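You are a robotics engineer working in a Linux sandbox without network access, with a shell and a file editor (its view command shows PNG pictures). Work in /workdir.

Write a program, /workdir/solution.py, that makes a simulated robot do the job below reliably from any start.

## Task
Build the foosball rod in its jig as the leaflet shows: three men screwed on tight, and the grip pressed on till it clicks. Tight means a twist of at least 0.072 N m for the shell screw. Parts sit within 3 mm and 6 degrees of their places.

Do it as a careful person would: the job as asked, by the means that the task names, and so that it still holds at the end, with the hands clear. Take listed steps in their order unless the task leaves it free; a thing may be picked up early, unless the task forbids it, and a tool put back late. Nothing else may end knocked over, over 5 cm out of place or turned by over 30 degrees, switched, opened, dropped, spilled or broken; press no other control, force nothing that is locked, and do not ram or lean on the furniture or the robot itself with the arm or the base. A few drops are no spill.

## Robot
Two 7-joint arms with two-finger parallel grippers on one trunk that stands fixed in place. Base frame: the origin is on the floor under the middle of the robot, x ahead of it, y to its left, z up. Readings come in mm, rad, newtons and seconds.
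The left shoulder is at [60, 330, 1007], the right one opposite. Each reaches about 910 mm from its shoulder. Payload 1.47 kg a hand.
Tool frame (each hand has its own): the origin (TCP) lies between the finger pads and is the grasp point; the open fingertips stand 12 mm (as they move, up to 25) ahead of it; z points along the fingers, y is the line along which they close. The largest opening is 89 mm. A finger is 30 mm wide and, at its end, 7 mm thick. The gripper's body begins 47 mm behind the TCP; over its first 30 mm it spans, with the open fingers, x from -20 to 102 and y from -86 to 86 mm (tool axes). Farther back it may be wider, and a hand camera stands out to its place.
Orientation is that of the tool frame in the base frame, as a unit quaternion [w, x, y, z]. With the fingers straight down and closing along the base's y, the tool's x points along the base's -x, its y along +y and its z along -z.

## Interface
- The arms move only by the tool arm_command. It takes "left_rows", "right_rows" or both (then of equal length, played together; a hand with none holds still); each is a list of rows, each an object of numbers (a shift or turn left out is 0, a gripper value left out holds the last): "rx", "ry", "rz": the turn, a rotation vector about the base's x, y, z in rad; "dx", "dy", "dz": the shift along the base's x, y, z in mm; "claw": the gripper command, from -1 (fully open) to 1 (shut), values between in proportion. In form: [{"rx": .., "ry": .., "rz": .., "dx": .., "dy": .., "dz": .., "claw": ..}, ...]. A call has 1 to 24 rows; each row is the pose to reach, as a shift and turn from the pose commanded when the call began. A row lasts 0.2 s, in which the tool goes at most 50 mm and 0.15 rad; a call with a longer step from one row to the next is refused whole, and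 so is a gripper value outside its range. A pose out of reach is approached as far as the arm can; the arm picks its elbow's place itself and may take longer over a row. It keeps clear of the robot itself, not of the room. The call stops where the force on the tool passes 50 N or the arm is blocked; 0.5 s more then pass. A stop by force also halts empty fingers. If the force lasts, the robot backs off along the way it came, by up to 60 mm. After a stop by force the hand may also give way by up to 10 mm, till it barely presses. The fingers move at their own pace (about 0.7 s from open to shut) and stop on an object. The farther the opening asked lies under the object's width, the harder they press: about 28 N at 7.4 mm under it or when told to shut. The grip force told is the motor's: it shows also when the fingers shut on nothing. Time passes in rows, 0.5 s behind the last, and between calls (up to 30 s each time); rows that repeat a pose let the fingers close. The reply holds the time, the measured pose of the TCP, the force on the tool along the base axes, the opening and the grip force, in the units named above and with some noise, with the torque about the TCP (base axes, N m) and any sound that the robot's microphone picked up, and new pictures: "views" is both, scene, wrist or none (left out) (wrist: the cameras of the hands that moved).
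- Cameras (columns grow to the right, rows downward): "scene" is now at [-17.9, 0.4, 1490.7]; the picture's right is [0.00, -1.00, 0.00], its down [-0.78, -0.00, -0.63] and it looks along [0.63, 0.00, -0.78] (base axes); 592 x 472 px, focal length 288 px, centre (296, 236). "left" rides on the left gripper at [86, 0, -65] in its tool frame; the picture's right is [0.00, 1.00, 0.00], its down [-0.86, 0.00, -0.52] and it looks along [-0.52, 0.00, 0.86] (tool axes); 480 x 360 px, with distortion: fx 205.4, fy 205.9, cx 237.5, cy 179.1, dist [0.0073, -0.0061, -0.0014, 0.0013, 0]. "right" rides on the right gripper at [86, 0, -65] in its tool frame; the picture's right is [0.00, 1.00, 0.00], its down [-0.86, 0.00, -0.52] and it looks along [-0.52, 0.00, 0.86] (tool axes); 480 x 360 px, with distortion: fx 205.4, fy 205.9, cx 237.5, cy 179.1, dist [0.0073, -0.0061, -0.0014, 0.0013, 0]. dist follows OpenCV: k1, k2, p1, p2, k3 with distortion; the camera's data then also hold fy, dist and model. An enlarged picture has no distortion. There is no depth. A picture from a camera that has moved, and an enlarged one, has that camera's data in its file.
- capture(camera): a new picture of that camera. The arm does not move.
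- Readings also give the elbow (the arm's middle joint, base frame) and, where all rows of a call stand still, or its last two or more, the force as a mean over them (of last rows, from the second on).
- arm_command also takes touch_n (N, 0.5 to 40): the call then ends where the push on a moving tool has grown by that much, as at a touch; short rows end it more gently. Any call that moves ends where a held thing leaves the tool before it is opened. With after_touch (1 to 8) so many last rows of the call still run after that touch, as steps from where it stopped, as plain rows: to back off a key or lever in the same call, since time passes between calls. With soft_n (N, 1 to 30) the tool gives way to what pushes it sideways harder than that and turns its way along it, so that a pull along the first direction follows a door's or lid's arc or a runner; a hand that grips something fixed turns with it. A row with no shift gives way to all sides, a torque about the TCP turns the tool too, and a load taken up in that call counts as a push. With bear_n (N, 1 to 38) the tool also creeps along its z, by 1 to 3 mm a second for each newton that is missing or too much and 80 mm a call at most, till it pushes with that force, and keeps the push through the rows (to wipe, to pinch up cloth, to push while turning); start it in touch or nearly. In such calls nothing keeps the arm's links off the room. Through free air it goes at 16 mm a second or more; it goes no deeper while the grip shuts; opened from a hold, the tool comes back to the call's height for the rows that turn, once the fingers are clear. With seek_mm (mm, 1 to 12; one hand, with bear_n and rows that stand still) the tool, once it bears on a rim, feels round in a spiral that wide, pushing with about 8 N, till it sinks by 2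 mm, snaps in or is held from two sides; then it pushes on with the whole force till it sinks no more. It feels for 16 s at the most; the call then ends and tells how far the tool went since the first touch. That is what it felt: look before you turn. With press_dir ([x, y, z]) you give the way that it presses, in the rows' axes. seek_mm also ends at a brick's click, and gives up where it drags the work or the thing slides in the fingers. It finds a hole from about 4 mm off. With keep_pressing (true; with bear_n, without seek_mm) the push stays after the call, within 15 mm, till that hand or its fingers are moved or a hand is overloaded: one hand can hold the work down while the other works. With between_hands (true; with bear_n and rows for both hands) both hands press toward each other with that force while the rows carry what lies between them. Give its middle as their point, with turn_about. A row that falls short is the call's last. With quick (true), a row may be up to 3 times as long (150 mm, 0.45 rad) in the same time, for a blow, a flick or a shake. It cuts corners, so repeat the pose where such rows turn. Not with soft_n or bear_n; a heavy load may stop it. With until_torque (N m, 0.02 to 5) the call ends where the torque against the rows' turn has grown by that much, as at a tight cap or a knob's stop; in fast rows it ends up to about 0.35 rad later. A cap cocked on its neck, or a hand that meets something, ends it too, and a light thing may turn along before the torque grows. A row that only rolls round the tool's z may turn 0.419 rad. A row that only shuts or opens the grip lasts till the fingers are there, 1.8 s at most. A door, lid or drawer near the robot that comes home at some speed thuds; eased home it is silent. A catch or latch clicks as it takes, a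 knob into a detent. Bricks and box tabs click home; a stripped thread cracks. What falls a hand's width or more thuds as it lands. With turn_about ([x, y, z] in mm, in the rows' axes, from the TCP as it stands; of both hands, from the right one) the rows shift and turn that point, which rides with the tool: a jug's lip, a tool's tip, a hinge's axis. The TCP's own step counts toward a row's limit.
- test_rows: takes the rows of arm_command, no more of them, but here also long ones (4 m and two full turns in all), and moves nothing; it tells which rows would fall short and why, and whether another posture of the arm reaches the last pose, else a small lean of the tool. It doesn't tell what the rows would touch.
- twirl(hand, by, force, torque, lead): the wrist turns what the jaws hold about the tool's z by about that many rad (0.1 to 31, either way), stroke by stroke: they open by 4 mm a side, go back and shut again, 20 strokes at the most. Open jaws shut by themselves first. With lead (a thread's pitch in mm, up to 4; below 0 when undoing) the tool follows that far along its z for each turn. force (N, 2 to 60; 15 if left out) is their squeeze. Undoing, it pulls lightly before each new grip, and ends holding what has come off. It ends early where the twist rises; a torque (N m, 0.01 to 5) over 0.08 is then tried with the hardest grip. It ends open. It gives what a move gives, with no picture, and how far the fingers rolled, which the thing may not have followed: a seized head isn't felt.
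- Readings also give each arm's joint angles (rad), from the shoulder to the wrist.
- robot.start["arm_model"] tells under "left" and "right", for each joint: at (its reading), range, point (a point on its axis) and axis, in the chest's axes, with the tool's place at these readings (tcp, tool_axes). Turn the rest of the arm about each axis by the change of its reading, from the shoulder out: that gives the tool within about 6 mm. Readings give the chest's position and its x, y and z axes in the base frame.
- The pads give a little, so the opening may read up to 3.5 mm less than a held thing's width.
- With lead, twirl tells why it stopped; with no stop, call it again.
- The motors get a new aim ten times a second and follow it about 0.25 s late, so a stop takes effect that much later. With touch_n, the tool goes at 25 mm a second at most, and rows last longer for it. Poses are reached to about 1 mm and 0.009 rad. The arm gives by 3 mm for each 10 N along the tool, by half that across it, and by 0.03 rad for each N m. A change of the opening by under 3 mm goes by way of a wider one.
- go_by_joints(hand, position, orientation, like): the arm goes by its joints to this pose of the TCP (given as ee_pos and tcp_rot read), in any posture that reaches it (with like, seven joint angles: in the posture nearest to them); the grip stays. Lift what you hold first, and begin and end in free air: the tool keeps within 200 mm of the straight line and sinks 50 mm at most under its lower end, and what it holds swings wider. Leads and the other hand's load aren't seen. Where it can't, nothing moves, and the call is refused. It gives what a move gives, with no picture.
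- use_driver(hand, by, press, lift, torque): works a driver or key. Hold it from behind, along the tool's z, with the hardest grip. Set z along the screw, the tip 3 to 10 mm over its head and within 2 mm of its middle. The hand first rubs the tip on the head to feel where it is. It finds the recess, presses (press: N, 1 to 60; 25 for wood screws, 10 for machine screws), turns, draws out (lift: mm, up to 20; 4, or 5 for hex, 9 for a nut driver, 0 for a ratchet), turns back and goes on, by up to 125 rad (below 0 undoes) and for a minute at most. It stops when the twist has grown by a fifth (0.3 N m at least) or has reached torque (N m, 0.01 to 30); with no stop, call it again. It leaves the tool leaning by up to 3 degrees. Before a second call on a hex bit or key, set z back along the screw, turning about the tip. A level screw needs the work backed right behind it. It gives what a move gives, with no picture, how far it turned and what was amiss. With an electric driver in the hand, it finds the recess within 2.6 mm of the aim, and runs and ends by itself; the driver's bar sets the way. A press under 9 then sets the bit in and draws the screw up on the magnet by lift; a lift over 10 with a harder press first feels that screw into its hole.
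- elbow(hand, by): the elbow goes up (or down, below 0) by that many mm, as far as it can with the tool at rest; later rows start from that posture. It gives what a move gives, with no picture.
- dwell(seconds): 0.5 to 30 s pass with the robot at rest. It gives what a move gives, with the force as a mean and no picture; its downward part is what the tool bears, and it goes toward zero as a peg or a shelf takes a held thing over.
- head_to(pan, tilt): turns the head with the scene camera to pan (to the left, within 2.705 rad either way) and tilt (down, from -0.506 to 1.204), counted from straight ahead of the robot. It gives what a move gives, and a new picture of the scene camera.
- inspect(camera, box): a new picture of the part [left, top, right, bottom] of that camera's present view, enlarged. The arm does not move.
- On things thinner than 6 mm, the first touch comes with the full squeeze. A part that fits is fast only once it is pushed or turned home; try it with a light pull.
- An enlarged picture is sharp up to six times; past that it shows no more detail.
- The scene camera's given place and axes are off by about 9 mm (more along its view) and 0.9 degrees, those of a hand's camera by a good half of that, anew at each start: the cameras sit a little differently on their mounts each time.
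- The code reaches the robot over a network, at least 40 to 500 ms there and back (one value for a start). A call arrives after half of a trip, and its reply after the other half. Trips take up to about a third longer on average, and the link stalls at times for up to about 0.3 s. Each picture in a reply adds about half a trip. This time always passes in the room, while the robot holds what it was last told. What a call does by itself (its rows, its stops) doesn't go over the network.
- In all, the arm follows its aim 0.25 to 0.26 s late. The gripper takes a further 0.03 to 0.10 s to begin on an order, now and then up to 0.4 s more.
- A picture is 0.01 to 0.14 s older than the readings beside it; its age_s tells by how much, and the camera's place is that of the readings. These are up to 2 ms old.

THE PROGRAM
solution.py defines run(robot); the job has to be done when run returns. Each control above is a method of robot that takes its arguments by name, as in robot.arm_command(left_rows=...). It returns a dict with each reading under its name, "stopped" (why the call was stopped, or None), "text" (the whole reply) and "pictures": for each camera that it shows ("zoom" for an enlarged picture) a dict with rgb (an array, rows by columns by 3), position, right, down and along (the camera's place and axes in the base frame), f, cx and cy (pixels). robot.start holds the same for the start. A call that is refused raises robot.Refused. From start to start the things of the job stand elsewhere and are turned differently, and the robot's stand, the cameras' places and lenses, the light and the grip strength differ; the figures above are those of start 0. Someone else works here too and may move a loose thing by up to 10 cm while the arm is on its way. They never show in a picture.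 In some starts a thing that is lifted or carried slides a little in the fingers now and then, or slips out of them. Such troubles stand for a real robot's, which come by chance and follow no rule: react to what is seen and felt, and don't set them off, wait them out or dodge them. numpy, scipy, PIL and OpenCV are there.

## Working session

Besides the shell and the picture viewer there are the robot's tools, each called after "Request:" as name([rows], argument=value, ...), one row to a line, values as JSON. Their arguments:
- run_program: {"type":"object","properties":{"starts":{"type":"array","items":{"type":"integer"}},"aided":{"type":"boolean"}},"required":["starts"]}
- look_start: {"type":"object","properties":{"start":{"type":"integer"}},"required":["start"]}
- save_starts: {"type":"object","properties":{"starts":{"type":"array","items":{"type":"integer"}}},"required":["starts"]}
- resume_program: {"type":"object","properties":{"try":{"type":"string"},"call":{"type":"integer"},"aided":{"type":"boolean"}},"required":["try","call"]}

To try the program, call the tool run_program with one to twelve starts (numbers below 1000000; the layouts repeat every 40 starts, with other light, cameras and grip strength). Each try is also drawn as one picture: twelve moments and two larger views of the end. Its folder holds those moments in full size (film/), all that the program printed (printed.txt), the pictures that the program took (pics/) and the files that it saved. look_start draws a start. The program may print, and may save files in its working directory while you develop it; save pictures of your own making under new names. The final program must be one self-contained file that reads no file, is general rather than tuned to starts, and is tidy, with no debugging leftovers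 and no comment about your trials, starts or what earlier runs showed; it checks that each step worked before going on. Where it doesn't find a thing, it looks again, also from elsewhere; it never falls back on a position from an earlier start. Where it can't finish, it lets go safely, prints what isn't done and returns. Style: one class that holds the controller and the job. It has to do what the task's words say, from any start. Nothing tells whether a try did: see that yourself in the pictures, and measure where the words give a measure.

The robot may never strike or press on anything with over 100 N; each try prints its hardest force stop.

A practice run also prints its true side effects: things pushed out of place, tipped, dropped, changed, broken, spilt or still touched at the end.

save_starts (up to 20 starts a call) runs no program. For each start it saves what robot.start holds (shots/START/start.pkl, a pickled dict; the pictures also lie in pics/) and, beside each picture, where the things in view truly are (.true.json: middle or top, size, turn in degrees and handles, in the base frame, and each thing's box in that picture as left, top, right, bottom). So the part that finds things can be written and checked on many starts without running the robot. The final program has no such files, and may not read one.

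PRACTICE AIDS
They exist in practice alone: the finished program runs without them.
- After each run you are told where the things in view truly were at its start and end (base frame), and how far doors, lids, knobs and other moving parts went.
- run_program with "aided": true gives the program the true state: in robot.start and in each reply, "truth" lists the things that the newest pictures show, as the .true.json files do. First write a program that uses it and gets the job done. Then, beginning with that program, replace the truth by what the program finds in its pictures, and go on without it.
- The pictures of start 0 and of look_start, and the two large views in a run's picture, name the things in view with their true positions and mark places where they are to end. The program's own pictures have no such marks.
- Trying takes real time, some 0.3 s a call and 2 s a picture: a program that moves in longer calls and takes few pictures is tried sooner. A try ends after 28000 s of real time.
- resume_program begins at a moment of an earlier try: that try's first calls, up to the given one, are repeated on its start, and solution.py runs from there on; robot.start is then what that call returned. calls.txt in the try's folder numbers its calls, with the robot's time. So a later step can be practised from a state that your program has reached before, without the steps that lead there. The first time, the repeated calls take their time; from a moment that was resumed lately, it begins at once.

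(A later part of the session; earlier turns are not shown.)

```bash
cd /workdir/dev; cat p3_core.py
```

```text
def reach_margin(hand, tool):
    """How much farther the arm could stretch at this pose of the tool."""
    toward = tool[:3, 3] - WRIST_BACK * tool[:3, 2] - SHOULDER[hand]
    aside = toward - (toward @ tool[:3, 2]) * tool[:3, 2]
    return ARM_REACH - np.linalg.norm(toward - WRIST_ASIDE * unit(aside))


def raised(hand, tool, lift):
    """The pose lifted, and drawn in where the arm would be too short for that."""
    higher = shifted(tool, UP * lift)
    short = min(reach_margin(hand, tool), 25) - reach_margin(hand, higher)
    return shifted(higher, 1.5 * max(short, 0) * unit((SHOULDER[hand] - tool[:3, 3]) * (1, 1, 0)))


def bearing(hand, tool):
    """The direction from the shoulder to the wrist."""
    x, y, _ = tool[:3, 3] - WRIST_BACK * tool[:3, 2] - SHOULDER[hand]
    return np.arctan2(y, x)


def wrist_twist(hand, tool):
    return wrap(heading_and_lean(tool)[0] - bearing(hand, tool))


def within_reach(hand, tool):
    """The arm gets there with the last joint off its stops and the wrist still bent."""
    toward = unit(tool[:3, 3] - WRIST_BACK * tool[:3, 2] - SHOULDER[hand])
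    margin = reach_margin(hand, tool)
    return (6 < margin < ARM_REACH - 170 and abs(wrist_twist(hand, tool)) < 2.65
            and np.arcsin(toward @ tool[:3, 2]) < np.interp(margin, (0, 100, 300), (0.85, 0.5, 0.15)))


def grasp_options(thing, square):
    """Ways to grip a resting thing: cost, tool pose and the width between the fingers.

    Square ones hold it as it has to be held to be fitted or used.
    """
    yaw, floor = yaw_of(thing.pose), apply(thing.pose, CLOUDS[thing.kind])[:, 2].min()
    headings, rolls, pitches = (yaw, yaw + np.pi), (0, 0.1, -0.1), np.linspace(-0.6, 0.6, 9)
    depth, least, lift = 12.0, 3.5, 1.5
    if thing.kind == "screw":
        spots, rolls, depth, least, lift = [(0, (24, 0, 0), 2 * HEAD_RADIUS)], [0], 6.0, 4.0, 1.0
        headings = np.arange(24) * np.pi / 12
    elif thing.kind == "driver":
        spots, rolls = [(0, (-58, 0, 0), HANDLE_WIDTH)], np.linspace(-0.45, 0.45, 7)
        if square:
            headings, pitches = [yaw + np.pi], [-0.2]
    elif thing.kind == "grip":
        spots = [(abs(x + 15) / 40, (x, 0, 0), GRIP_WIDTH) for x in (-15, 0, -30, 15, 30)[:3 if square else 5]]
        rolls = np.linspace(-0.48, 0.48, 9)
        if square:
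            headings, pitches = [yaw + np.pi], np.linspace(-0.3, 0.3, 7)
    else:
        top, least = SHELL_THICK * (thing.kind == "front"), 1.0
        spots = [(abs(x + 5) / 40, (x, 0, top), 32.0) for x in (-5, -15, 5, -25)]
        spots += [(2.0, (32.4, 0, top), 22.0), (2.0, (-50, 0, top), 19.0)]
        if square:
            headings, rolls, pitches = [yaw], [0], (0, 0.12, -0.12)
            spots = [(0, (-26, 0, top), 32.0)]
            if thing.kind == "back":
                spots, lift = [(abs(x + 2) / 40, (x, 0, top), 32.0) for x in (-2, -14)], 4.8
    for (cost, point, width), heading, pitch, roll in product(spots, headings, pitches, rolls):
        rotation = tool_axes(heading) @ turn((0, pitch, 0)) @ turn((roll, 0, 0))
        tool = pose(apply(thing.pose, point) - rotation[:, 2] * (finger_reach(width) - depth), rotation)
        tips = corners((-15, 15), np.array([-1, 1]) * (width / 2 + 11), [finger_reach(width)])
        back = max(floor + lift - apply(tool, tips)[:, 2].min(), 0) / -rotation[2, 2]
        if depth - back >= least:
            yield cost + 3 * abs(pitch) + 5 * abs(roll), tool @ pose((0, 0, -back)), width


def held_as(thing, tool):
    """The thing's pose in the tool's frame; a grip rolls its flats against the pads."""
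    in_hand = inverse(tool) @ thing.pose
    if thing.kind in ("grip", "driver"):
        in_hand = in_hand @ pose((0, 0, 0), turn((np.arctan(in_hand[1, 2] / in_hand[1, 1]), 0, 0)))
    return in_hand


def driving_pose(in_hand, tip, azimuth):
    """The tool's pose that holds the screwdriver upright on a point, the fingers pointing to azimuth."""
    x, y, _ = STANDING.T @ in_hand[2, :3]
    rotation = turn(UP * (azimuth - np.arctan2(y, x))) @ STANDING.T
    return pose(tip - rotation @ DRIVER_TIP, rotation) @ inverse(in_hand)


def outward(hand, point):
    return np.arctan2(*(point - SHOULDER[hand])[1::-1])


def driving_span(hand, in_hand, head):
    """How far the hand can circle round a screw to either side."""
    return max((span for span in np.arange(0.5, 1.12, 0.05) if reach_margin(
        hand, driving_pose(in_hand, head + UP * 10, outward(hand, head) + span)) > 18), default=0.0)


def cheapest(plans):
    return min(filter(None, plans), key=lambda plan: plan.cost, default=None)


class Trouble(Exception):
    """A step has not worked."""


class OutOfReach(Trouble):
    """An arm has fallen short of a pose."""


class RodBuilder:
    """The controller and the job."""

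    def __init__(self, robot):
        self.robot = robot
        self.readings = dict(robot.start)
        self.cameras = dict(robot.start["pictures"])
        self.mounts = {}
        for hand in HANDS:
            view = make_view(self.cameras[hand])
            self.mounts[hand] = inverse(self.tool(hand)) @ pose(view.position, view.axes)
        self.mount_error = {camera: np.zeros(6) for camera in CAMERAS}
        self.sightings = []
        self.jig = None
        self.things = []
        self.clutter = np.zeros((0, 3))
        self.held = {hand: None for hand in HANDS}
        self.failed_grasps = []
        self.heard = ""

    # ---------------------------------------------------------------- readings

    def call(self, control, **arguments):
        reply = getattr(self.robot, control)(**arguments)
        self.readings.update(reply)
        self.heard += reply.get("heard", "")
        return reply

    def tool(self, hand):
        w, x, y, z = self.readings[hand + "_tcp_rot"]
        return pose(self.readings[hand + "_ee_pos"], Rotation.from_quat([x, y, z, w]).as_matrix())

    def opening(self, hand):
        return self.readings[hand + "_gripper_width"]

    def force(self, hand):
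        return np.array(self.readings[hand + "_contact_force"])

    def in_jig(self, point):
        return apply(inverse(self.jig), point)

    # ------------------------------------------------------------------ motion

    def path(self, hand, goal):
        """The poses on the way to a goal, by share of the way, and the turn that it takes."""
        start = self.tool(hand)
        (heading, lean), (end_heading, end_lean) = heading_and_lean(start), heading_and_lean(goal)
        twist = SIDE[hand] * self.readings[hand + "_joint angles"][6]
        twist += wrap(wrist_twist(hand, start) - twist)
        change = wrap(end_heading - heading)
        if abs(change) > 0.5:
            change = wrist_twist(hand, goal) - twist + bearing(hand, goal) - bearing(hand, start)

        def at(share):
            return pose(start[:3, 3] + share * (goal[:3, 3] - start[:3, 3]),
                        tool_axes(heading + share * change, lean + share * (end_lean - lean)))

        return at, np.hypot(change, 1.3 * np.linalg.norm(end_lean - lean))

    def move(self, goals, step=40.0, hold=0, opening=None, **options):
        """Moves the hands together in straight lines; gives why they stopped early, or None."""
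        paths = {hand: self.path(hand, goal) for hand, goal in goals.items()}
        count = max(max(angle / 0.13, np.linalg.norm(at(1)[:3, 3] - at(0)[:3, 3]) / step)
                    for at, angle in paths.values())
        shares = np.r_[np.linspace(0, 1, int(count) + 2), np.ones(hold)]
        for first in range(0, len(shares) - 1, 22):
            rows = {hand + "_rows": [make_row(at(shares[first]), at(share), opening)
                                     for share in shares[first + 1:first + 23]]
                    for hand, (at, _) in paths.items()}
            stopped = self.call("arm_command", **rows, **options)["stopped"]
            if stopped:
                return stopped
        return None

    def go(self, goals, **options):
        """A move through free air, which has to arrive."""
        for _ in range(3):
            stopped = self.move(goals, **options)
            self.check_load()
            if stopped and "force" in stopped:
                raise Trouble("a hand met something on its way")
            if all(gap(self.tool(hand), goal) < 5 for hand, goal in goals.items()):
                return
        raise OutOfReach("a pose is out of reach")

    def swing_to(self, hand, goal, wrist_bend=None):
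        """Goes by the joints, which also brings the elbow back up."""
        margins, margin = (0, 160, 330, 450), reach_margin(hand, goal)
        shoulder, elbow = (np.interp(margin, margins, angles)
                           for angles in ((1.1, 0.43, -0.06, -0.5), (0.7, 1.89, 2.56, 2.9)))
        like = [-SIDE[hand] * bearing(hand, goal), shoulder, 0, elbow, 0,
                wrist_bend or np.pi - shoulder - elbow, SIDE[hand] * wrist_twist(hand, goal)]
        x, y, z, w = Rotation.from_matrix(goal[:3, :3]).as_quat().tolist()
        try:
            self.call("go_by_joints", hand=hand, position=goal[:3, 3].tolist(), orientation=[w, x, y, z],
                      like=[float(angle) for angle in like])
        except self.robot.Refused:
            pass
        self.check_load()
        if gap(self.tool(hand), goal) > 10:
            self.go({hand: goal})

    def follow(self, hand, poses, **options):
        """Passes through poses that lie no more than a row apart."""
        start = self.tool(hand)
        return self.call("arm_command", **{hand + "_rows": [make_row(start, at) for at in poses]}, **options)["stopped"]

    def above(self, hand, tool, level):
        """The pose lifted until all that the hand carries is over a level."""
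        return raised(hand, tool, max(level - self.lowest(hand, tool), 0.0))

    def rise(self, hand, level):
        goal = self.above(hand, self.tool(hand), level)
        if gap(goal, self.tool(hand)) > 3:
            self.go({hand: goal}, step=30)

    def travel(self, hand, goal, opening=None, alone=True):
        """Up, across over whatever stands in between, and down to the goal."""
        other = HANDS[hand == "left"]
        if alone:
            self.park(other)
        level = self.top_between(self.tool(hand)[:3, 3], goal[:3, 3]) + 12
        if self.held[hand] or gap(self.tool(hand), goal) < 110:
            try:
                self.rise(hand, level)
                self.go({hand: self.above(hand, goal, level)}, opening=opening, hold=1)
                if gap(self.tool(hand), goal) > 3:
                    self.go({hand: goal}, step=15, hold=1)
                return
            except OutOfReach:
                pass
        self.rise(hand, level + SWING_SAG)
        self.swing_to(hand, self.above(hand, goal, level + SWING_SAG))
        self.go({hand: goal}, step=25, opening=opening, hold=1)

    def park(self, *hands):
        for hand in hands:
            goal = pose(PARKING[hand], tool_axes(SIDE[hand] * np.pi / 2))
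            if gap(self.tool(hand), goal) > 20:
                self.rise(hand, self.top_between(self.tool(hand)[:3, 3], PARKING[hand]) + 12 + SWING_SAG)
                self.swing_to(hand, goal)

    def lowest(self, hand, tool):
        points = np.vstack([box_corners(box) for box in finger_boxes(30.0)[:2]])
        if self.held[hand]:
            points = np.vstack([points, apply(self.held[hand].in_hand, CLOUDS[self.held[hand].kind])])
        return apply(tool, points)[:, 2].min()

    def top_between(self, start, end):
        if self.jig is None:
            return -np.inf
        points = self.obstacles()
        way = (end - start)[:2]
        share = np.clip((points[:, :2] - start[:2]) @ way / max(way @ way, 1e-9), 0, 1)
        near = np.linalg.norm(points[:, :2] - start[:2] - np.outer(share, way), axis=1) < 110
        near &= points[:, 2] < self.jig[2, 3] + 60
        return points[near, 2].max(initial=self.jig[2, 3] + 15)

    def obstacles(self, but=None):
        held = [but, *self.held.values()]
        return np.vstack([apply(self.jig, FIXTURE_CLOUD), self.clutter] + [
            apply(thing.pose, CLOUDS[thing.kind]) for thing in self.things
            if not any(thing is other for other in held)])

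    def check_load(self):
        for hand, thing in self.held.items():
            if thing and self.opening(hand) < thing.gripped_width - 3.5:
                self.held[hand] = None
                raise Trouble(f"the {NAMES[thing.kind]} slipped out of the {hand} hand")

    # ----------------------------------------------------------------- looking

    def aim(self, camera):
        """The camera's view as it stands now, without taking a picture."""
        picture = dict(self.cameras[camera])
        if camera in HANDS:
            place = self.tool(camera) @ self.mounts[camera]
            picture.update(zip(("right", "down", "along", "position"), place[:3].T))
        return make_view(picture, self.mount_error[camera])

    def enlarge(self, camera, middle, zoom):
        size = np.array(self.cameras[camera]["rgb"].shape[1::-1])
        half = size / 2 / np.clip(zoom, 1, 6)
        middle = np.clip(middle, half, size - half)
        box = np.clip(np.round([*(middle - half), *(middle + half)]), 0, [*size, *size])
        picture = self.call("inspect", camera=camera, box=box.tolist())["pictures"]["zoom"]
        view = make_view(picture, self.mount_error[camera])
        if camera in HANDS:
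            view.hidden = [apply(self.tool(camera), box_corners(box + FINGER_MARGIN))
                           for box in finger_boxes(self.opening(camera))]
        return view

    def look(self, camera, points):
        """An enlarged picture that holds these points."""
        view = self.aim(camera)
        size = np.array(view.rgb.shape[1::-1])
        pixels = np.clip(project(view, points), 0, size)
        low, high = pixels.min(0), pixels.max(0)
        return self.enlarge(camera, (low + high) / 2, (size / np.maximum(high - low, 1)).min())

    # ------------------------------------------------------------- calibration

    def sight_label(self, camera, index, window):
        frame = self.jig @ pose(LABELS[index])
        half = np.array(LABEL_SIZE) / 2 + window
        if not in_picture(self.aim(camera), project(self.aim(camera), frame[:3, 3]), 20):
            return False
        view = self.look(camera, apply(frame, corners(*np.c_[-half, half], [0])))
        pixel = find_label(view, frame, window, 0.4 if camera == "scene" else 0.15)
        if pixel is not None:
            self.sightings.append((camera, {**view.picture, "rgb": None}, index, pixel))
            self.adjust()
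        return pixel is not None

    def adjust(self):
        """Fits the jig's pose and the cameras' mounting errors to all sightings of its labels."""
        spread = np.array([5.0, 5.0, 5.0, 0.008, 0.008, 0.008])

        def misses(values):
            jig, errors = flat(values[:3], values[3]), dict(zip(CAMERAS, values[4:].reshape(3, 6)))
            result = [errors[camera] / spread / (1.5 if camera == "scene" else 1) for camera in CAMERAS]
            result.append([(values[2] - USUAL_HEIGHT) / 40, values[3]])
            for camera, picture, index, pixel in self.sightings:
                view, label = make_view(picture, errors[camera]), apply(jig, LABELS[index])
                miss = (project(view, label) - pixel) / 0.6
                result.append(miss / (1 + (miss / 4) ** 2) ** 0.25)
            return np.concatenate(result)

        first = np.r_[self.jig[:3, 3], yaw_of(self.jig), np.ravel([self.mount_error[c] for c in CAMERAS])]
        values = least_squares(misses, first, x_scale=np.r_[3, 3, 3, 0.006, np.tile(spread, 3)]).x
        self.jig = flat(values[:3], values[3])
        self.mount_error = dict(zip(CAMERAS, values[4:].reshape(3, 6)))

    def turn_head(self, pan, tilt):
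        self.cameras["scene"] = self.call("head_to", pan=pan, tilt=tilt)["pictures"]["scene"]

    def locate_jig(self):
        for pan, tilt in ((0.0, 0.85), (0.4, 0.85), (-0.4, 0.85), (0.0, 0.6)):
            self.turn_head(pan, tilt)
            self.jig, self.sightings = find_jig(self.aim("scene"), USUAL_HEIGHT), []
            if self.jig is not None and sum(self.sight_label("scene", i, 45) for i in (1, 0, 2)) >= 2:
                return
        self.jig = None
        raise Trouble("the jig is not to be seen")

    def calibrate(self, hand):
        """Looks at two of the jig's labels from all round, to learn how the hand's camera sits."""
        pair = (1, 1 + int(SIDE[hand]))
        middle = apply(self.jig, LABELS[list(pair)].mean(0))
        heading, count = outward(hand, middle), 0
        for index, (twist, lean, distance) in enumerate((
                (2.3, 0, 240), (0.8, 0.35, 170), (-0.8, -0.35, 260), (-2.3, 0, 170),
                (-1.5, 0.3, 220), (0, 0, 170), (1.5, -0.3, 220))):
            rotation = tool_axes(heading - SIDE[hand] * twist, turn(UP * heading)[:, 0] * lean)
            tool = pose(middle - rotation @ apply(self.mounts[hand], (0, 0, distance)), rotation)
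            if within_reach(hand, tool):
                self.travel(hand, tool)
                self.call("dwell", seconds=0.5)
                for label in pair:
                    count += self.sight_label(hand, label, np.interp(count, (0, 1, 4), (35, 22, 8)))
            if index >= 3 and count >= 7:
                return
        raise Trouble(f"the {hand} camera does not find the jig's labels")

    def table_views(self):
        """The whole table in enlarged pictures of the scene camera."""
        view = self.aim("scene")
        pixels = project(view, apply(self.jig, corners(*TABLE, [-PLATE_THICK])))
        size = np.array(view.rgb.shape[1::-1])
        low, high = np.clip(pixels.min(0) - 4, 0, size), np.clip(pixels.max(0) + 4, 0, size)
        zoom = min(size[1] / (high[1] - low[1]), 4.5)
        width = size[0] / zoom
        count = int(np.ceil((high[0] - low[0] - 12) / (width - 12)))
        return [self.enlarge("scene", (column, (low[1] + high[1]) / 2), zoom)
                for column in np.linspace(low[0] + width / 2, high[0] - width / 2, count)]
```

```bash
cd /workdir/dev; head -c 29000 p4_job.py
```

```text
    # ------------------------------------------------------------ what is where

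    def support(self, point):
        """The height of the plate or the table under a point."""
        x, y, _ = self.in_jig(point)
        on_plate = PLATE[0][0] < x < PLATE[0][1] and PLATE[1][0] < y < PLATE[1][1]
        return self.jig[2, 3] - (0 if on_plate else PLATE_THICK)

    def loose(self, kind):
        return [thing for thing in self.things if thing.kind == kind and not thing.done]

    def known_bodies(self):
        return [body for thing in self.things for body in bodies_of(thing.kind, thing.pose)]

    def recognise(self, views, frame, half, covered=()):
        """Adds the things that the views show round a frame's origin and that are not known yet."""
        def add(found):
            self.things += [thing for thing in found if all(
                np.linalg.norm(middle_of(thing) - middle_of(other)) > (9 if other.kind == "screw" else 20)
                for other in self.things)]

        if not self.loose("driver"):
            add(find_drivers(views, frame, half, self.support))
        add(find_red_parts(views, frame, half, self.support))
        labels = [apply(self.jig, label + corners((-7, 7), (-15, 15), [0])) for label in LABELS]
        add(find_screws(views, frame, half, self.support, self.known_bodies() + labels + list(covered)))

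    def survey(self):
        """Finds all that lies loose on the table."""
        self.park(*HANDS)
        views = self.table_views()
        table = shifted(self.jig, -UP * PLATE_THICK)
        self.things = [thing for thing in self.things if thing.done]
        if not any(thing.kind == "rod" for thing in self.things):
            self.things.append(Record(kind="rod", pose=self.jig @ flat(ROD_ON_REST, np.pi / 2), done=False))
        leaflet = find_leaflet(views, table)
        covered = [] if leaflet is None else [apply(leaflet, LEAFLET)]
        self.recognise(views, table @ pose((*np.mean(TABLE, 1), 0)), np.ptp(TABLE, axis=1) / 2, covered)
        fixtures = [apply(self.jig, body) for body in FIXTURE_BODIES]
        self.clutter = find_clutter(views, table, self.known_bodies() + fixtures + covered)
        if leaflet is not None:
            self.clutter = np.vstack([self.clutter, apply(leaflet, LEAFLET_CLOUD)])

    def find(self, kind):
        """The loose things of a kind. Where none is known, the head looks again, then the hands do."""
        if not self.loose(kind):
            self.survey()
        for x, y in product((100, -110), (160, -160, 450, -450)):
            if self.loose(kind):
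                break
            frame = self.jig @ pose((x, y, -PLATE_THICK))
            hand = HANDS[int(frame[1, 3] < 0)]
            for pitch in (0.5, 0.75, 1.0):
                rotation = tool_axes(outward(hand, frame[:3, 3])) @ turn((0, pitch, 0))
                tool = pose(frame[:3, 3] - rotation @ apply(self.mounts[hand], (0, 0, 290)), rotation)
                if within_reach(hand, tool) and self.clearance(tool, 30, self.obstacles()) > 9:
                    self.travel(hand, tool)
                    self.recognise([self.look(hand, apply(frame, corners((-120, 120), (-180, 180), [0])))],
                                   frame, (130, 190))
                    break
        if not self.loose(kind):
            raise Trouble(f"no loose {NAMES[kind]} is to be seen")
        return self.loose(kind)

    def refit(self, hand, kind, guess, freedom, margin):
        """The pose of a thing that the hand's camera sees near a guess, and how much of it was seen."""
        points = apply(guess, np.vstack(MODELS[kind].parts))
        view = self.look(hand, (points[:, None] + corners(*[(-margin, margin)] * 2, [0])).reshape(-1, 3))
        if self.held[hand] and self.held[hand].kind != kind:
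            view.hidden += bodies_of(self.held[hand].kind, self.held_pose(hand))
        reaches = [reach for reach in (16, 8, 4, 2, 1, 0.7) if reach <= margin]
        place, share = fit_outline([view], MODELS[kind], guess, freedom, reaches)
        return Record(pose=place, share=share, view=view)

    # ---------------------------------------------------------------- planning

    def clearance(self, tool, opening, obstacles):
        near = obstacles[np.linalg.norm(obstacles - tool[:3, 3], axis=1) < 260]
        boxes, points = hand_boxes(opening), apply(inverse(tool), near)
        inside = np.all((points > boxes[:, 0].min(0) - 10) & (points < boxes[:, 1].max(0) + 10), 1)
        return box_clearance(boxes, points[inside])

    def plan(self, thing, goals, square=False, hands=HANDS, obstacles=None):
        """The best grasp that lifts a thing from where it rests and sets it at one of the goals, or None."""
        obstacles, options = self.obstacles(but=thing) if obstacles is None else obstacles, []
        for cost, tool, width in grasp_options(thing, square):
            cost += sum(max(3 - gap(tool, failed) / 50, 1) for failed in self.failed_grasps
                        if np.linalg.norm((tool - failed)[:3, 3]) < 25)
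            for hand in hands:
                if within_reach(hand, tool):
                    in_hand = held_as(thing, tool)
                    for extra, goal in goals:
                        end = goal @ inverse(in_hand)
                        if within_reach(hand, end):
                            strain = sum(0.15 * abs(wrist_twist(hand, at)) + max(25 - reach_margin(hand, at), 0) / 25
                                         for at in (tool, end))
                            options.append((cost + extra + strain, hand, tool, width, goal, end))
        best = None
        for cost, hand, tool, width, goal, end in sorted(options, key=lambda option: option[0]):
            if best and cost >= best.cost:
                break
            for play in (14.0, 7.0):
                room = self.clearance(tool, width + play, obstacles)
                total = cost + max(6 - room, 0) / 3 + (14 - play) / 10
                if room > 0.5 and not (best and total >= best.cost) and (
                        square or self.clearance(end, width + 7, obstacles) > 0.5):
                    best = Record(cost=total, hand=hand, thing=thing, grasp=inverse(thing.pose) @ tool,
                                  width=width, opening=width + play, goal=goal)
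        return best

    def free_spots(self, thing):
        """Resting poses with room all round and off the rod's line, those on the plate or nearby first."""
        obstacles = self.obstacles(but=thing)
        height = self.in_jig(thing.pose[:3, 3])[2] + self.jig[2, 3] - self.support(thing.pose[:3, 3])
        spots = [(-58, y + 17 * way, 0, way * np.pi / 2) for y, way in product((-95, 95), (-1, 1))
                 if thing.kind in ("back", "front")]
        yaws = (np.pi / 2,) if thing.kind == "grip" else np.arange(4) * np.pi / 2
        spots += sorted(product(range(-170, 200, 15), range(-570, 600, 30), [-PLATE_THICK], yaws),
                        key=lambda spot: np.linalg.norm(self.in_jig(middle_of(thing)) - spot[:3]))
        trees = {z: cKDTree(obstacles[obstacles[:, 2] > self.jig[2, 3] + z + 1][:, :2]) for z in (0, -PLATE_THICK)}
        lean = pose((0, 0, 0), turn(-UP * yaw_of(thing.pose)) @ thing.pose[:3, :3] if thing.kind == "screw" else np.eye(3))
        for x, y, z, yaw in spots:
            spot = self.jig @ flat((x, y, z + RESTING_HEIGHT.get(thing.kind, height + PLATE_THICK)), yaw) @ lean
            points = apply(spot, CLOUDS[thing.kind][::7])
            across, along, _ = self.in_jig(points).T
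            if (np.abs(across).min() > (45 if z else 30) and across.min() > TABLE[0][0] + 10
                    and np.abs(along).max() < TABLE[1][1] - 15 and trees[z].query(points[:, :2])[0].min() > 14):
                yield spot

    # ---------------------------------------------------------------- handling

    def set_opening(self, opening, *hands):
        self.call("arm_command", **{hand + "_rows": [make_row(pose(), pose(), opening)] for hand in hands})

    def nudge(self, hand, shift, step=5.0, **options):
        """A straight shift from the pose last commanded, without a turn."""
        count = min(int(np.linalg.norm(shift) / step) + 1, 24)
        rows = [make_row(pose(), pose(np.multiply(shift, (i + 1) / count))) for i in range(count)]
        return self.call("arm_command", **{hand + "_rows": rows}, **options)["stopped"]

    def settle(self, hand, goal, tolerance, point=(0, 0, 25), axes=(1, 1, 0.5)):
        """Corrects the pose until a point of the tool is where it should be."""
        for attempt in range(10):
            tool = self.tool(hand)
            error = apply(goal, point) - apply(tool, point)
            twist = turn_vector(goal[:3, :3] @ tool[:3, :3].T)
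            askew = np.abs(twist).max() > 0.007 + 0.001 * attempt
            if np.linalg.norm(error * axes) < tolerance * (1 + attempt / 10) and not askew:
                return
            rotation = turn(0.6 * twist * askew)
            shift = 0.7 * error - (rotation - np.eye(3)) @ tool[:3, :3] @ point
            self.call("arm_command", **{hand + "_rows": [make_row(pose(), pose(shift, rotation))] * 2})

    def pick(self, plan):
        hand, thing = plan.hand, plan.thing
        self.failed_grasps.append(thing.pose @ plan.grasp)
        self.travel(hand, raised(hand, thing.pose @ plan.grasp, 50), plan.opening)
        freedom = (0.3, 6, 6, 0.001, 0.001, 0.001) if thing.kind == "screw" else (6, 6, 0.3, 0.003, 0.003, 0.1)
        seen = self.refit(hand, thing.kind, thing.pose, freedom, 12)
        if seen.share < 0.6:
            raise Trouble(f"the {NAMES[thing.kind]} is not where it was")
        thing.pose = seen.pose
        tool = thing.pose @ plan.grasp
        self.go({hand: shifted(tool, UP * 18)}, step=20)
        self.settle(hand, shifted(tool, UP * 18), 1.0)
        self.nudge(hand, tool[:3, 3] + UP * 2 - self.tool(hand)[:3, 3], touch_n=4)
        if gap(self.tool(hand), tool) > 5:
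            raise Trouble(f"the fingers landed on something at the {NAMES[thing.kind]}")
        self.settle(hand, tool, 0.6, axes=(0.7, 0.7, 1))
        self.set_opening(0, hand)
        if not -3.5 < self.opening(hand) - plan.width < 3:
            raise Trouble(f"the fingers did not get the {NAMES[thing.kind]}")
        self.failed_grasps.pop()
        thing.in_hand = pose(apply(inverse(self.tool(hand)), thing.pose[:3, 3]) * (1, 0, 1), held_as(thing, tool)[:3, :3])
        thing.gripped_width, self.held[hand] = self.opening(hand), thing
        self.nudge(hand, UP * 25, step=10)
        self.check_load()

    def held_pose(self, hand):
        return self.tool(hand) @ self.held[hand].in_hand

    def carry(self, hand, place):
        self.travel(hand, place @ inverse(self.held[hand].in_hand))

    def look_in_hand(self, hand):
        thing = self.held[hand]
        freedom = (1.0, 0.4, 1.0, 0.001, 0.06, 0.06) if thing.kind == "screw" else (3, 0.3, 2, 0.005, 0.1, 0.005)
        seen = self.refit(hand, thing.kind, self.held_pose(hand), freedom, 8)
        if seen.share < 0.6:
            raise Trouble(f"the {NAMES[thing.kind]} has shifted in the fingers")
        thing.in_hand = inverse(self.tool(hand)) @ seen.pose

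    def let_go(self, hand, play=7.0):
        thing = self.held[hand]
        thing.pose, self.held[hand] = self.held_pose(hand), None
        self.set_opening(thing.gripped_width + 1 + play, hand)
        self.nudge(hand, UP * 45, step=10)

    def put_down(self, hand, place):
        thing = self.held[hand]
        self.carry(hand, shifted(place, UP * 12))
        self.nudge(hand, -UP * 18, step=3, touch_n=2.5)
        self.let_go(hand)
        thing.pose = place

    def set_aside(self, things, goals):
        """Moves one of the things to a spot from where it can be taken to one of the goals."""
        plans = []
        for thing in things:
            onward = ((self.plan(Record(kind=thing.kind, pose=spot), goals, True, obstacles=self.obstacles(thing)), spot)
                      for spot in self.free_spots(thing))
            plans.append(self.plan(thing, list(islice(((plan.cost, spot) for plan, spot in onward if plan), 8))))
        plan = cheapest(plans)
        if plan is None:
            raise Trouble(f"the {NAMES[things[0].kind]} cannot be gripped where it lies")
        self.pick(plan)
        self.put_down(plan.hand, plan.goal)

    def fetch(self, kind, goals):
        """Takes up a part so that it can go to one of the goals, with a change of grip if need be."""
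        for _ in range(2):
            plan = cheapest(self.plan(thing, goals, square=True) for thing in self.find(kind))
            if plan:
                self.pick(plan)
                return plan
            self.set_aside(self.loose(kind), goals)
        raise Trouble(f"no {NAMES[kind]} can be taken up")

    def slide_in(self, hand, place, way, rim, point=(0, 0, 0)):
        """Brings the held part to its place along a direction; where it lands on a rim, it feels round."""
        in_hand = self.held[hand].in_hand
        goal = place @ inverse(in_hand)
        self.go({hand: shifted(goal, -way * (rim + 3))}, step=10)
        self.settle(hand, shifted(goal, -way * (rim + 2)), 0.35, apply(in_hand, point), 1 - 0.6 * np.abs(way))
        self.nudge(hand, way * (rim + 4), step=1.5, touch_n=2.5)
        if way @ (goal - self.tool(hand))[:3, 3] > rim - 1.7:
            self.call("arm_command", **{hand + "_rows": [make_row(pose(), pose())] * 2},
                      bear_n=8, seek_mm=3, press_dir=way.tolist())
        self.check_load()
        return way @ (goal - self.tool(hand))[:3, 3]

    def feel_height(self, hand, point, force, opening=0.0):
        """Lowers the fingertips on a spot; gives how much higher than the point they met something."""
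        tool = pose(point + UP * finger_reach(opening), self.tool(hand)[:3, :3])
        tool = shifted(tool, UP * (point[2] - self.lowest(hand, tool) + 0.25))
        self.go({hand: shifted(tool, UP * 16)}, opening=opening, hold=3)
        self.nudge(hand, -UP * 24, step=2, touch_n=force)
        height = self.tool(hand)[2, 3] - tool[2, 3]
        self.nudge(hand, UP * 30, step=15)
        return height

    # ------------------------------------------------------------------ shells

    def home(self, nest):
        return self.jig @ pose((0, nest, SHELL_THICK))

    def seat_shell(self, kind, nest):
        home = self.home(nest)
        hand = self.fetch(kind, [(0, home)]).hand
        shell = self.held[hand]
        self.carry(hand, shifted(home, UP * 30 + self.jig[:3, 1] * 65 * (-np.sign(nest) or SIDE[hand])))
        self.look_in_hand(hand)
        self.go({hand: shifted(home, UP * 30) @ inverse(shell.in_hand)})
        self.slide_in(hand, home, -UP, 3.5 if kind == "back" else 6.0)
        self.let_go(hand)
        seen = self.refit(hand, kind, home, (2, 2, 2, 0.1, 0.1, 0.05), 8)
        error = inverse(home) @ seen.pose
        if seen.share < 0.6 or np.abs(error[:2, 3]).max() > 2.5 or np.abs(turn_vector(error[:3, :3])).max() > 0.06:
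            raise Trouble(f"the {NAMES[kind]} does not lie flat in its place")
        if kind == "front" and self.feel_height(hand, apply(home, (-2, 0, SHELL_THICK)), 10) > 2.0:
            raise Trouble("the front shell does not close on the back shell")
        shell.pose, shell.done = home, True

    # --------------------------------------------------------------------- rod

    def rod_home(self):
        return self.jig @ flat((0, STOP_FACE - ROD_LENGTH / 2, SHELL_THICK), np.pi / 2)

    def goals_of(self, kind):
        if kind == "grip":
            return [(0, self.rod_home() @ pose((-(ROD_LENGTH + GRIP_LENGTH) / 2 - 10, 0, 0)))]
        if kind == "screw":
            return self.screw_goals(NESTS[1])
        return [(0, self.home(nest)) for nest in NESTS]

    def make_room(self):
        """Moves aside what the rod would cover or hem in."""
        rod = apply(self.rod_home(), CLOUDS["rod"])
        for thing in [thing for kind in ("front", "grip", "screw") for thing in self.loose(kind)]:
            x, y, z = self.in_jig(apply(thing.pose, CLOUDS[thing.kind])).T
            distance = np.abs(x[np.abs(y) < ROD_LENGTH / 2 + 12]).min(initial=99)
            if distance < (32 if z.max() > 2 else 13) or distance < 40 and not self.plan(
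                    thing, [(0, thing.pose)], obstacles=np.vstack([self.obstacles(but=thing), rod])):
                self.set_aside([thing], self.goals_of(thing.kind))

    def rod_grasp(self, hand, rod, roll):
        """Where along the rod a hand has most room: its poses where the rod lies and in the jig."""
        obstacles, options = self.obstacles(but=rod), []
        for along in np.arange(310, 391, 10) * SIDE[hand]:
            tools = [place @ pose((along, 0, 0), tool_axes((hand == "right") * np.pi, (-angle, 0, 0)))
                     @ pose((0, 0, 8.5 - finger_reach(2 * ROD_RADIUS)))
                     for place, angle in ((rod.pose, roll), (self.rod_home(), 0))]
            room = min(self.clearance(tools[0], 34, obstacles), self.clearance(tools[1], 26, obstacles))
            if min(reach_margin(hand, tool) for tool in tools) > 15:
                options.append((min(room, 8) - abs(abs(along) - 340) / 100, tools))
        return max(options, key=lambda option: option[0], default=(None, None))[1]

    def lay_rod(self):
        self.make_room()
        rod, along = self.loose("rod")[0], self.jig[:3, 1]
        for roll in np.arange(0, 0.6, 0.06):
            grasps = {hand: self.rod_grasp(hand, rod, roll) for hand in HANDS}
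            if all(grasps.values()):
                break
        else:
            raise Trouble("the rod is out of reach")
        starts, ends = ({hand: grasps[hand][i] for hand in HANDS} for i in (0, 1))

        def both(poses, shift):
            return {hand: shifted(poses[hand], shift) for hand in HANDS}

        for hand in HANDS:
            self.travel(hand, raised(hand, starts[hand], 50), 36, alone=False)
        seen = self.refit("left", "bumper", rod.pose, (8, 2, 0.5, 0.001, 0.001, 0.001), 16)
        if seen.share < 0.5 or gap(seen.pose, rod.pose) > 5:
            raise Trouble("the rod is not where it was")
        self.go(both(starts, UP * 20), step=15, hold=1)
        for hand in HANDS:
            self.settle(hand, shifted(starts[hand], UP * 20), 1.0)
        self.move(starts, step=5, touch_n=5)
        if any(gap(self.tool(hand), starts[hand]) > 5 for hand in HANDS):
            raise Trouble("the fingers landed on something at the rod")
        for hand in HANDS:
            self.settle(hand, starts[hand], 0.7)
        self.set_opening(0, *HANDS)
        if any(abs(self.opening(hand) - 2 * ROD_RADIUS) > 3 for hand in HANDS):
            raise Trouble("the fingers did not get the rod")
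        for hand in HANDS:
            self.held[hand] = Record(kind="rod", pose=rod.pose, in_hand=inverse(self.tool(hand)) @ rod.pose,
                                     gripped_width=self.opening(hand))
        self.go(both(starts, UP * 38), step=10)
        self.go(both(ends, UP * 28 - along * 8), step=15)
        self.go(both(ends, UP * 10 - along * 8), step=8, hold=1)
        if not self.move(both(ends, UP * 10 + along * 20), step=1.5, touch_n=4):
            raise Trouble("the rod does not meet the stop")
        ends = {hand: shifted(ends[hand], along * (along @ (self.tool(hand) - ends[hand])[:3, 3] - 0.4)) for hand in HANDS}
        for hand in HANDS:
            self.settle(hand, shifted(ends[hand], UP * 8), 0.6)
        self.move(both(ends, -UP * 2), step=1.5, touch_n=5)
        self.held = dict.fromkeys(HANDS)
        self.set_opening(26, *HANDS)
        self.go({hand: shifted(self.tool(hand), UP * 50) for hand in HANDS}, step=15)
        seen = self.refit("left", "bumper", self.rod_home(), (8, 2, 2, 0.001, 0.001, 0.001), 8)
        if seen.share < 0.5 or gap(seen.pose, self.rod_home()) > 4:
            raise Trouble("the rod does not lie in the grooves against the stop")
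        rod.pose, rod.done = self.rod_home(), True

    # ------------------------------------------------------------------ screws

    def screw_goals(self, nest):
        hole = apply(self.home(nest), HOLE)
        return [(0, pose(hole - UP * 8, turn(UP * angle) @ STANDING)) for angle in np.arange(12) * np.pi / 6]

    def locate_hole(self, hand, nest):
        """The top of a man's screw hole, as this hand's camera sees it."""
        seen = self.refit(hand, "front", shifted(self.home(nest), UP * 0.7), (1.5, 1.5, 0.05, 0.001, 0.001, 0.02), 6)
        if seen.share < 0.5:
            raise Trouble("the man is not to be seen in his nest")
        return apply(seen.pose, HOLE)

    def insert_screw(self, nest):
        plan = self.fetch("screw", self.screw_goals(nest))
        hand, screw = plan.hand, plan.thing
        self.carry(hand, shifted(plan.goal, UP * 16))
        self.look_in_hand(hand)
        place = pose(self.locate_hole(hand, nest) - UP * 12, plan.goal[:3, :3])
        if self.slide_in(hand, place, -UP, 12.0) > 7:
            raise Trouble("the screw does not go into its hole")
        self.let_go(hand)
        screw.done = True

    def run_down(self, nest):
        """Turns a screw down to the shell with the fingers."""
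        hole = apply(self.home(nest), HOLE)
        tools = {hand: pose(hole + UP * finger_reach(17), tool_axes(outward(hand, hole))) for hand in HANDS}
        hand = max(HANDS, key=lambda hand: reach_margin(hand, tools[hand]))
        self.travel(hand, raised(hand, tools[hand], 35), 30)
        hole = self.locate_hole(hand, nest)
        hole[2] += self.feel_height(hand, hole, 3, opening=17)
        tool = pose(hole + UP * finger_reach(17), tools[hand][:3, :3])
        for clear, by, lead in ((5.0, 30, 0.6), (1.3, 12, 0.01), (1.6, 12, 0.01), (1.3, 12, 0.01)):
            self.go({hand: shifted(tool, UP * 16)}, opening=17, hold=2)
            self.go({hand: shifted(tool, UP * clear)}, step=4)
            self.settle(hand, shifted(tool, UP * clear), 0.35, axes=(1, 1, 1))
            self.call("twirl", hand=hand, by=by, lead=lead)
            self.nudge(hand, UP * 15)
            self.go({hand: shifted(tool, UP * 20)})
            proud = self.feel_height(hand, hole, 3) - HEAD_HEIGHT
            if proud < 0.5:
                break
        if not -1.5 < proud < 1.2:
            raise Trouble("the screw's head has not come down on the shell")

    def twist_felt(self, hand):
        """The torque that the screw puts up against the screwdriver."""
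        values = []
        for _ in range(4):
            self.call("dwell", seconds=0.5)
            arm = (apply(self.held_pose(hand), DRIVER_TIP) - self.tool(hand)[:3, 3]) / 1000
            values.append(self.readings[hand + "_ft_torque"][2] - np.cross(arm, self.force(hand))[2])
        return np.mean(values)

    def turn_screw(self, hand, last):
        """Circles clockwise on the screw up to an azimuth; tells whether it became tight on the way."""
        twist = 0.0
        for _ in range(12):
            tool = self.tool(hand)
            left = wrap(np.arctan2(tool[1, 2], tool[0, 2]) - last)
            if left < 0.05:
                break
            step = 0.04 if twist < 0.05 else 0.02
            angle = min(left, 0.9 if twist < 0.05 else 0.05 + (TWIST - twist) / 0.14)
            rows = [make_row(pose(), flat((0, 0, 0), -a)) for a in np.linspace(0, angle, min(int(angle / step) + 2, 25))[1:]]
            limit = {"until_torque": 0.1} if twist < 0.05 else {}
            self.call("arm_command", **{hand + "_rows": rows}, bear_n=10, press_dir=[0, 0, -1], keep_pressing=True,
                      turn_about=(apply(self.held_pose(hand), DRIVER_TIP) - tool[:3, 3]).tolist(), **limit)
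            self.check_load()
            twist = self.twist_felt(hand)
            if twist > TWIST - 0.01:
                return True
        return False

    def hold_upright(self, hand, head, upright):
        """Swings the screwdriver between lying level and standing high over a screw."""
        heading = outward(hand, head)
        standing = driving_pose(self.held[hand].in_hand, head + UP * 65, heading)
        level = pose(standing[:3, 3] - turn(UP * heading)[:, 0] * 120, tool_axes(heading))
        if upright:
            self.travel(hand, level)
            self.swing_to(hand, standing, wrist_bend=-0.7)
        else:
            self.nudge(hand, UP * 25, step=8)
            self.circle(hand, head + UP * 45, heading)
            self.swing_to(hand, level)

    def circle(self, hand, tip, azimuth):
        """Brings the upright screwdriver's tip to a point, with the hand going round it."""
        tool, in_hand = self.tool(hand), self.held[hand].in_hand
        start, first = apply(self.held_pose(hand), DRIVER_TIP), np.arctan2(tool[1, 2], tool[0, 2])
        change = wrap(azimuth - first)
        count = min(int(max(abs(change) / 0.1, np.linalg.norm(tip - start) / 15)) + 3, 23)
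        self.follow(hand, [driving_pose(in_hand, start + share * (tip - start), first + share * change)
                           for share in np.r_[np.linspace(0, 1, count + 1)[1:], 1]])
        self.check_load()

    def tighten(self, nest):
        driver, head = self.find("driver")[0], apply(self.home(nest), HOLE) + UP * HEAD_HEIGHT
        plans = [plan for plan in (self.plan(driver, [(0, driver.pose)], True, [hand]) for hand in HANDS) if plan]
        for plan in plans:
            plan.span = driving_span(plan.hand, held_as(driver, driver.pose @ plan.grasp), head)
            plan.cost += 40 * max(1.0 - plan.span, 0)
        plan = cheapest(plans)
        if plan is None or plan.span < 0.8:
            raise Trouble("the screwdriver cannot be brought to the screw")
        hand, heading = plan.hand, outward(plan.hand, head)
        self.pick(plan)
        self.hold_upright(hand, head, True)
        try:
            for _ in range(8):
                self.circle(hand, head + UP * 14, heading + plan.span)
                self.look_in_hand(hand)
                head = self.locate_hole(hand, nest) + UP * HEAD_HEIGHT
                self.circle(hand, head + UP * 4, heading + plan.span)
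                self.settle(hand, driving_pose(driver.in_hand, head + UP * 3, heading + plan.span), 0.4,
                            apply(driver.in_hand, DRIVER_TIP))
                self.nudge(hand, -UP * 10, step=1, touch_n=3)
                if self.turn_screw(hand, heading - plan.span):
                    break
                self.nudge(hand, UP * 14)
            else:
                raise Trouble("the screw does not get tight")
        finally:
            if self.held[hand]:
                self.hold_upright(hand, head, False)
        self.put_down(hand, driver.pose)

    # -------------------------------------------------------------------- grip

    def press_grip(self):
        rod = self.rod_home()
        along, mouth = rod[:3, 0], (GRIP_LENGTH / 2, 0, 0)
        for grip in self.find("grip"):
            if grip.pose[:3, 0] @ along < 0:
                grip.pose = grip.pose @ flat((0, 0, 0), np.pi)
        plan = self.fetch("grip", self.goals_of("grip"))
        hand, grip = plan.hand, plan.thing
        self.carry(hand, plan.goal)
        self.look_in_hand(hand)
        if self.slide_in(hand, plan.goal @ pose((20, 0, 0)), along, 11.0, mouth) > 6:
            raise Trouble("the grip does not go onto the rod")
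        self.heard = ""
        self.nudge(hand, along * (GRIP_DEPTH - 14), step=4, touch_n=8)
        for _ in range(8):
            if self.heard or -self.force(hand) @ along > 22:
                break
            self.nudge(hand, along * 3, step=1)
        depth = apply(inverse(rod), apply(self.held_pose(hand), mouth))[0] + ROD_LENGTH / 2
        self.nudge(hand, -along * max(-self.force(hand) @ along, 0) * 0.2)
        self.let_go(hand)
        if not self.heard or depth < GRIP_DEPTH - 5:
            raise Trouble("the grip has not clicked home")
        grip.done = True

    # --------------------------------------------------------------------- job

    def prepare(self):
        self.park(*HANDS)
        self.locate_jig()
        for hand in HANDS:
            self.calibrate(hand)
        self.survey()

    def free_hands(self):
        """Puts back whatever the hands hold and lifts them clear."""
        for hand in HANDS:
            if self.held[hand]:
                self.put_down(hand, self.held[hand].pose)
            elif self.readings[hand + "_grasp_force"] > 5 and self.opening(hand) > 3:
                self.set_opening(self.opening(hand) + 8, hand)
                self.nudge(hand, UP * 45, step=10)

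    def attempt(self, name, step):
        for tries in range(ATTEMPTS):
            try:
                if tries:
                    self.free_hands()
                    if self.jig is not None:
                        self.survey()
                step()
                return True
            except (Trouble, self.robot.Refused) as trouble:
                pr
```

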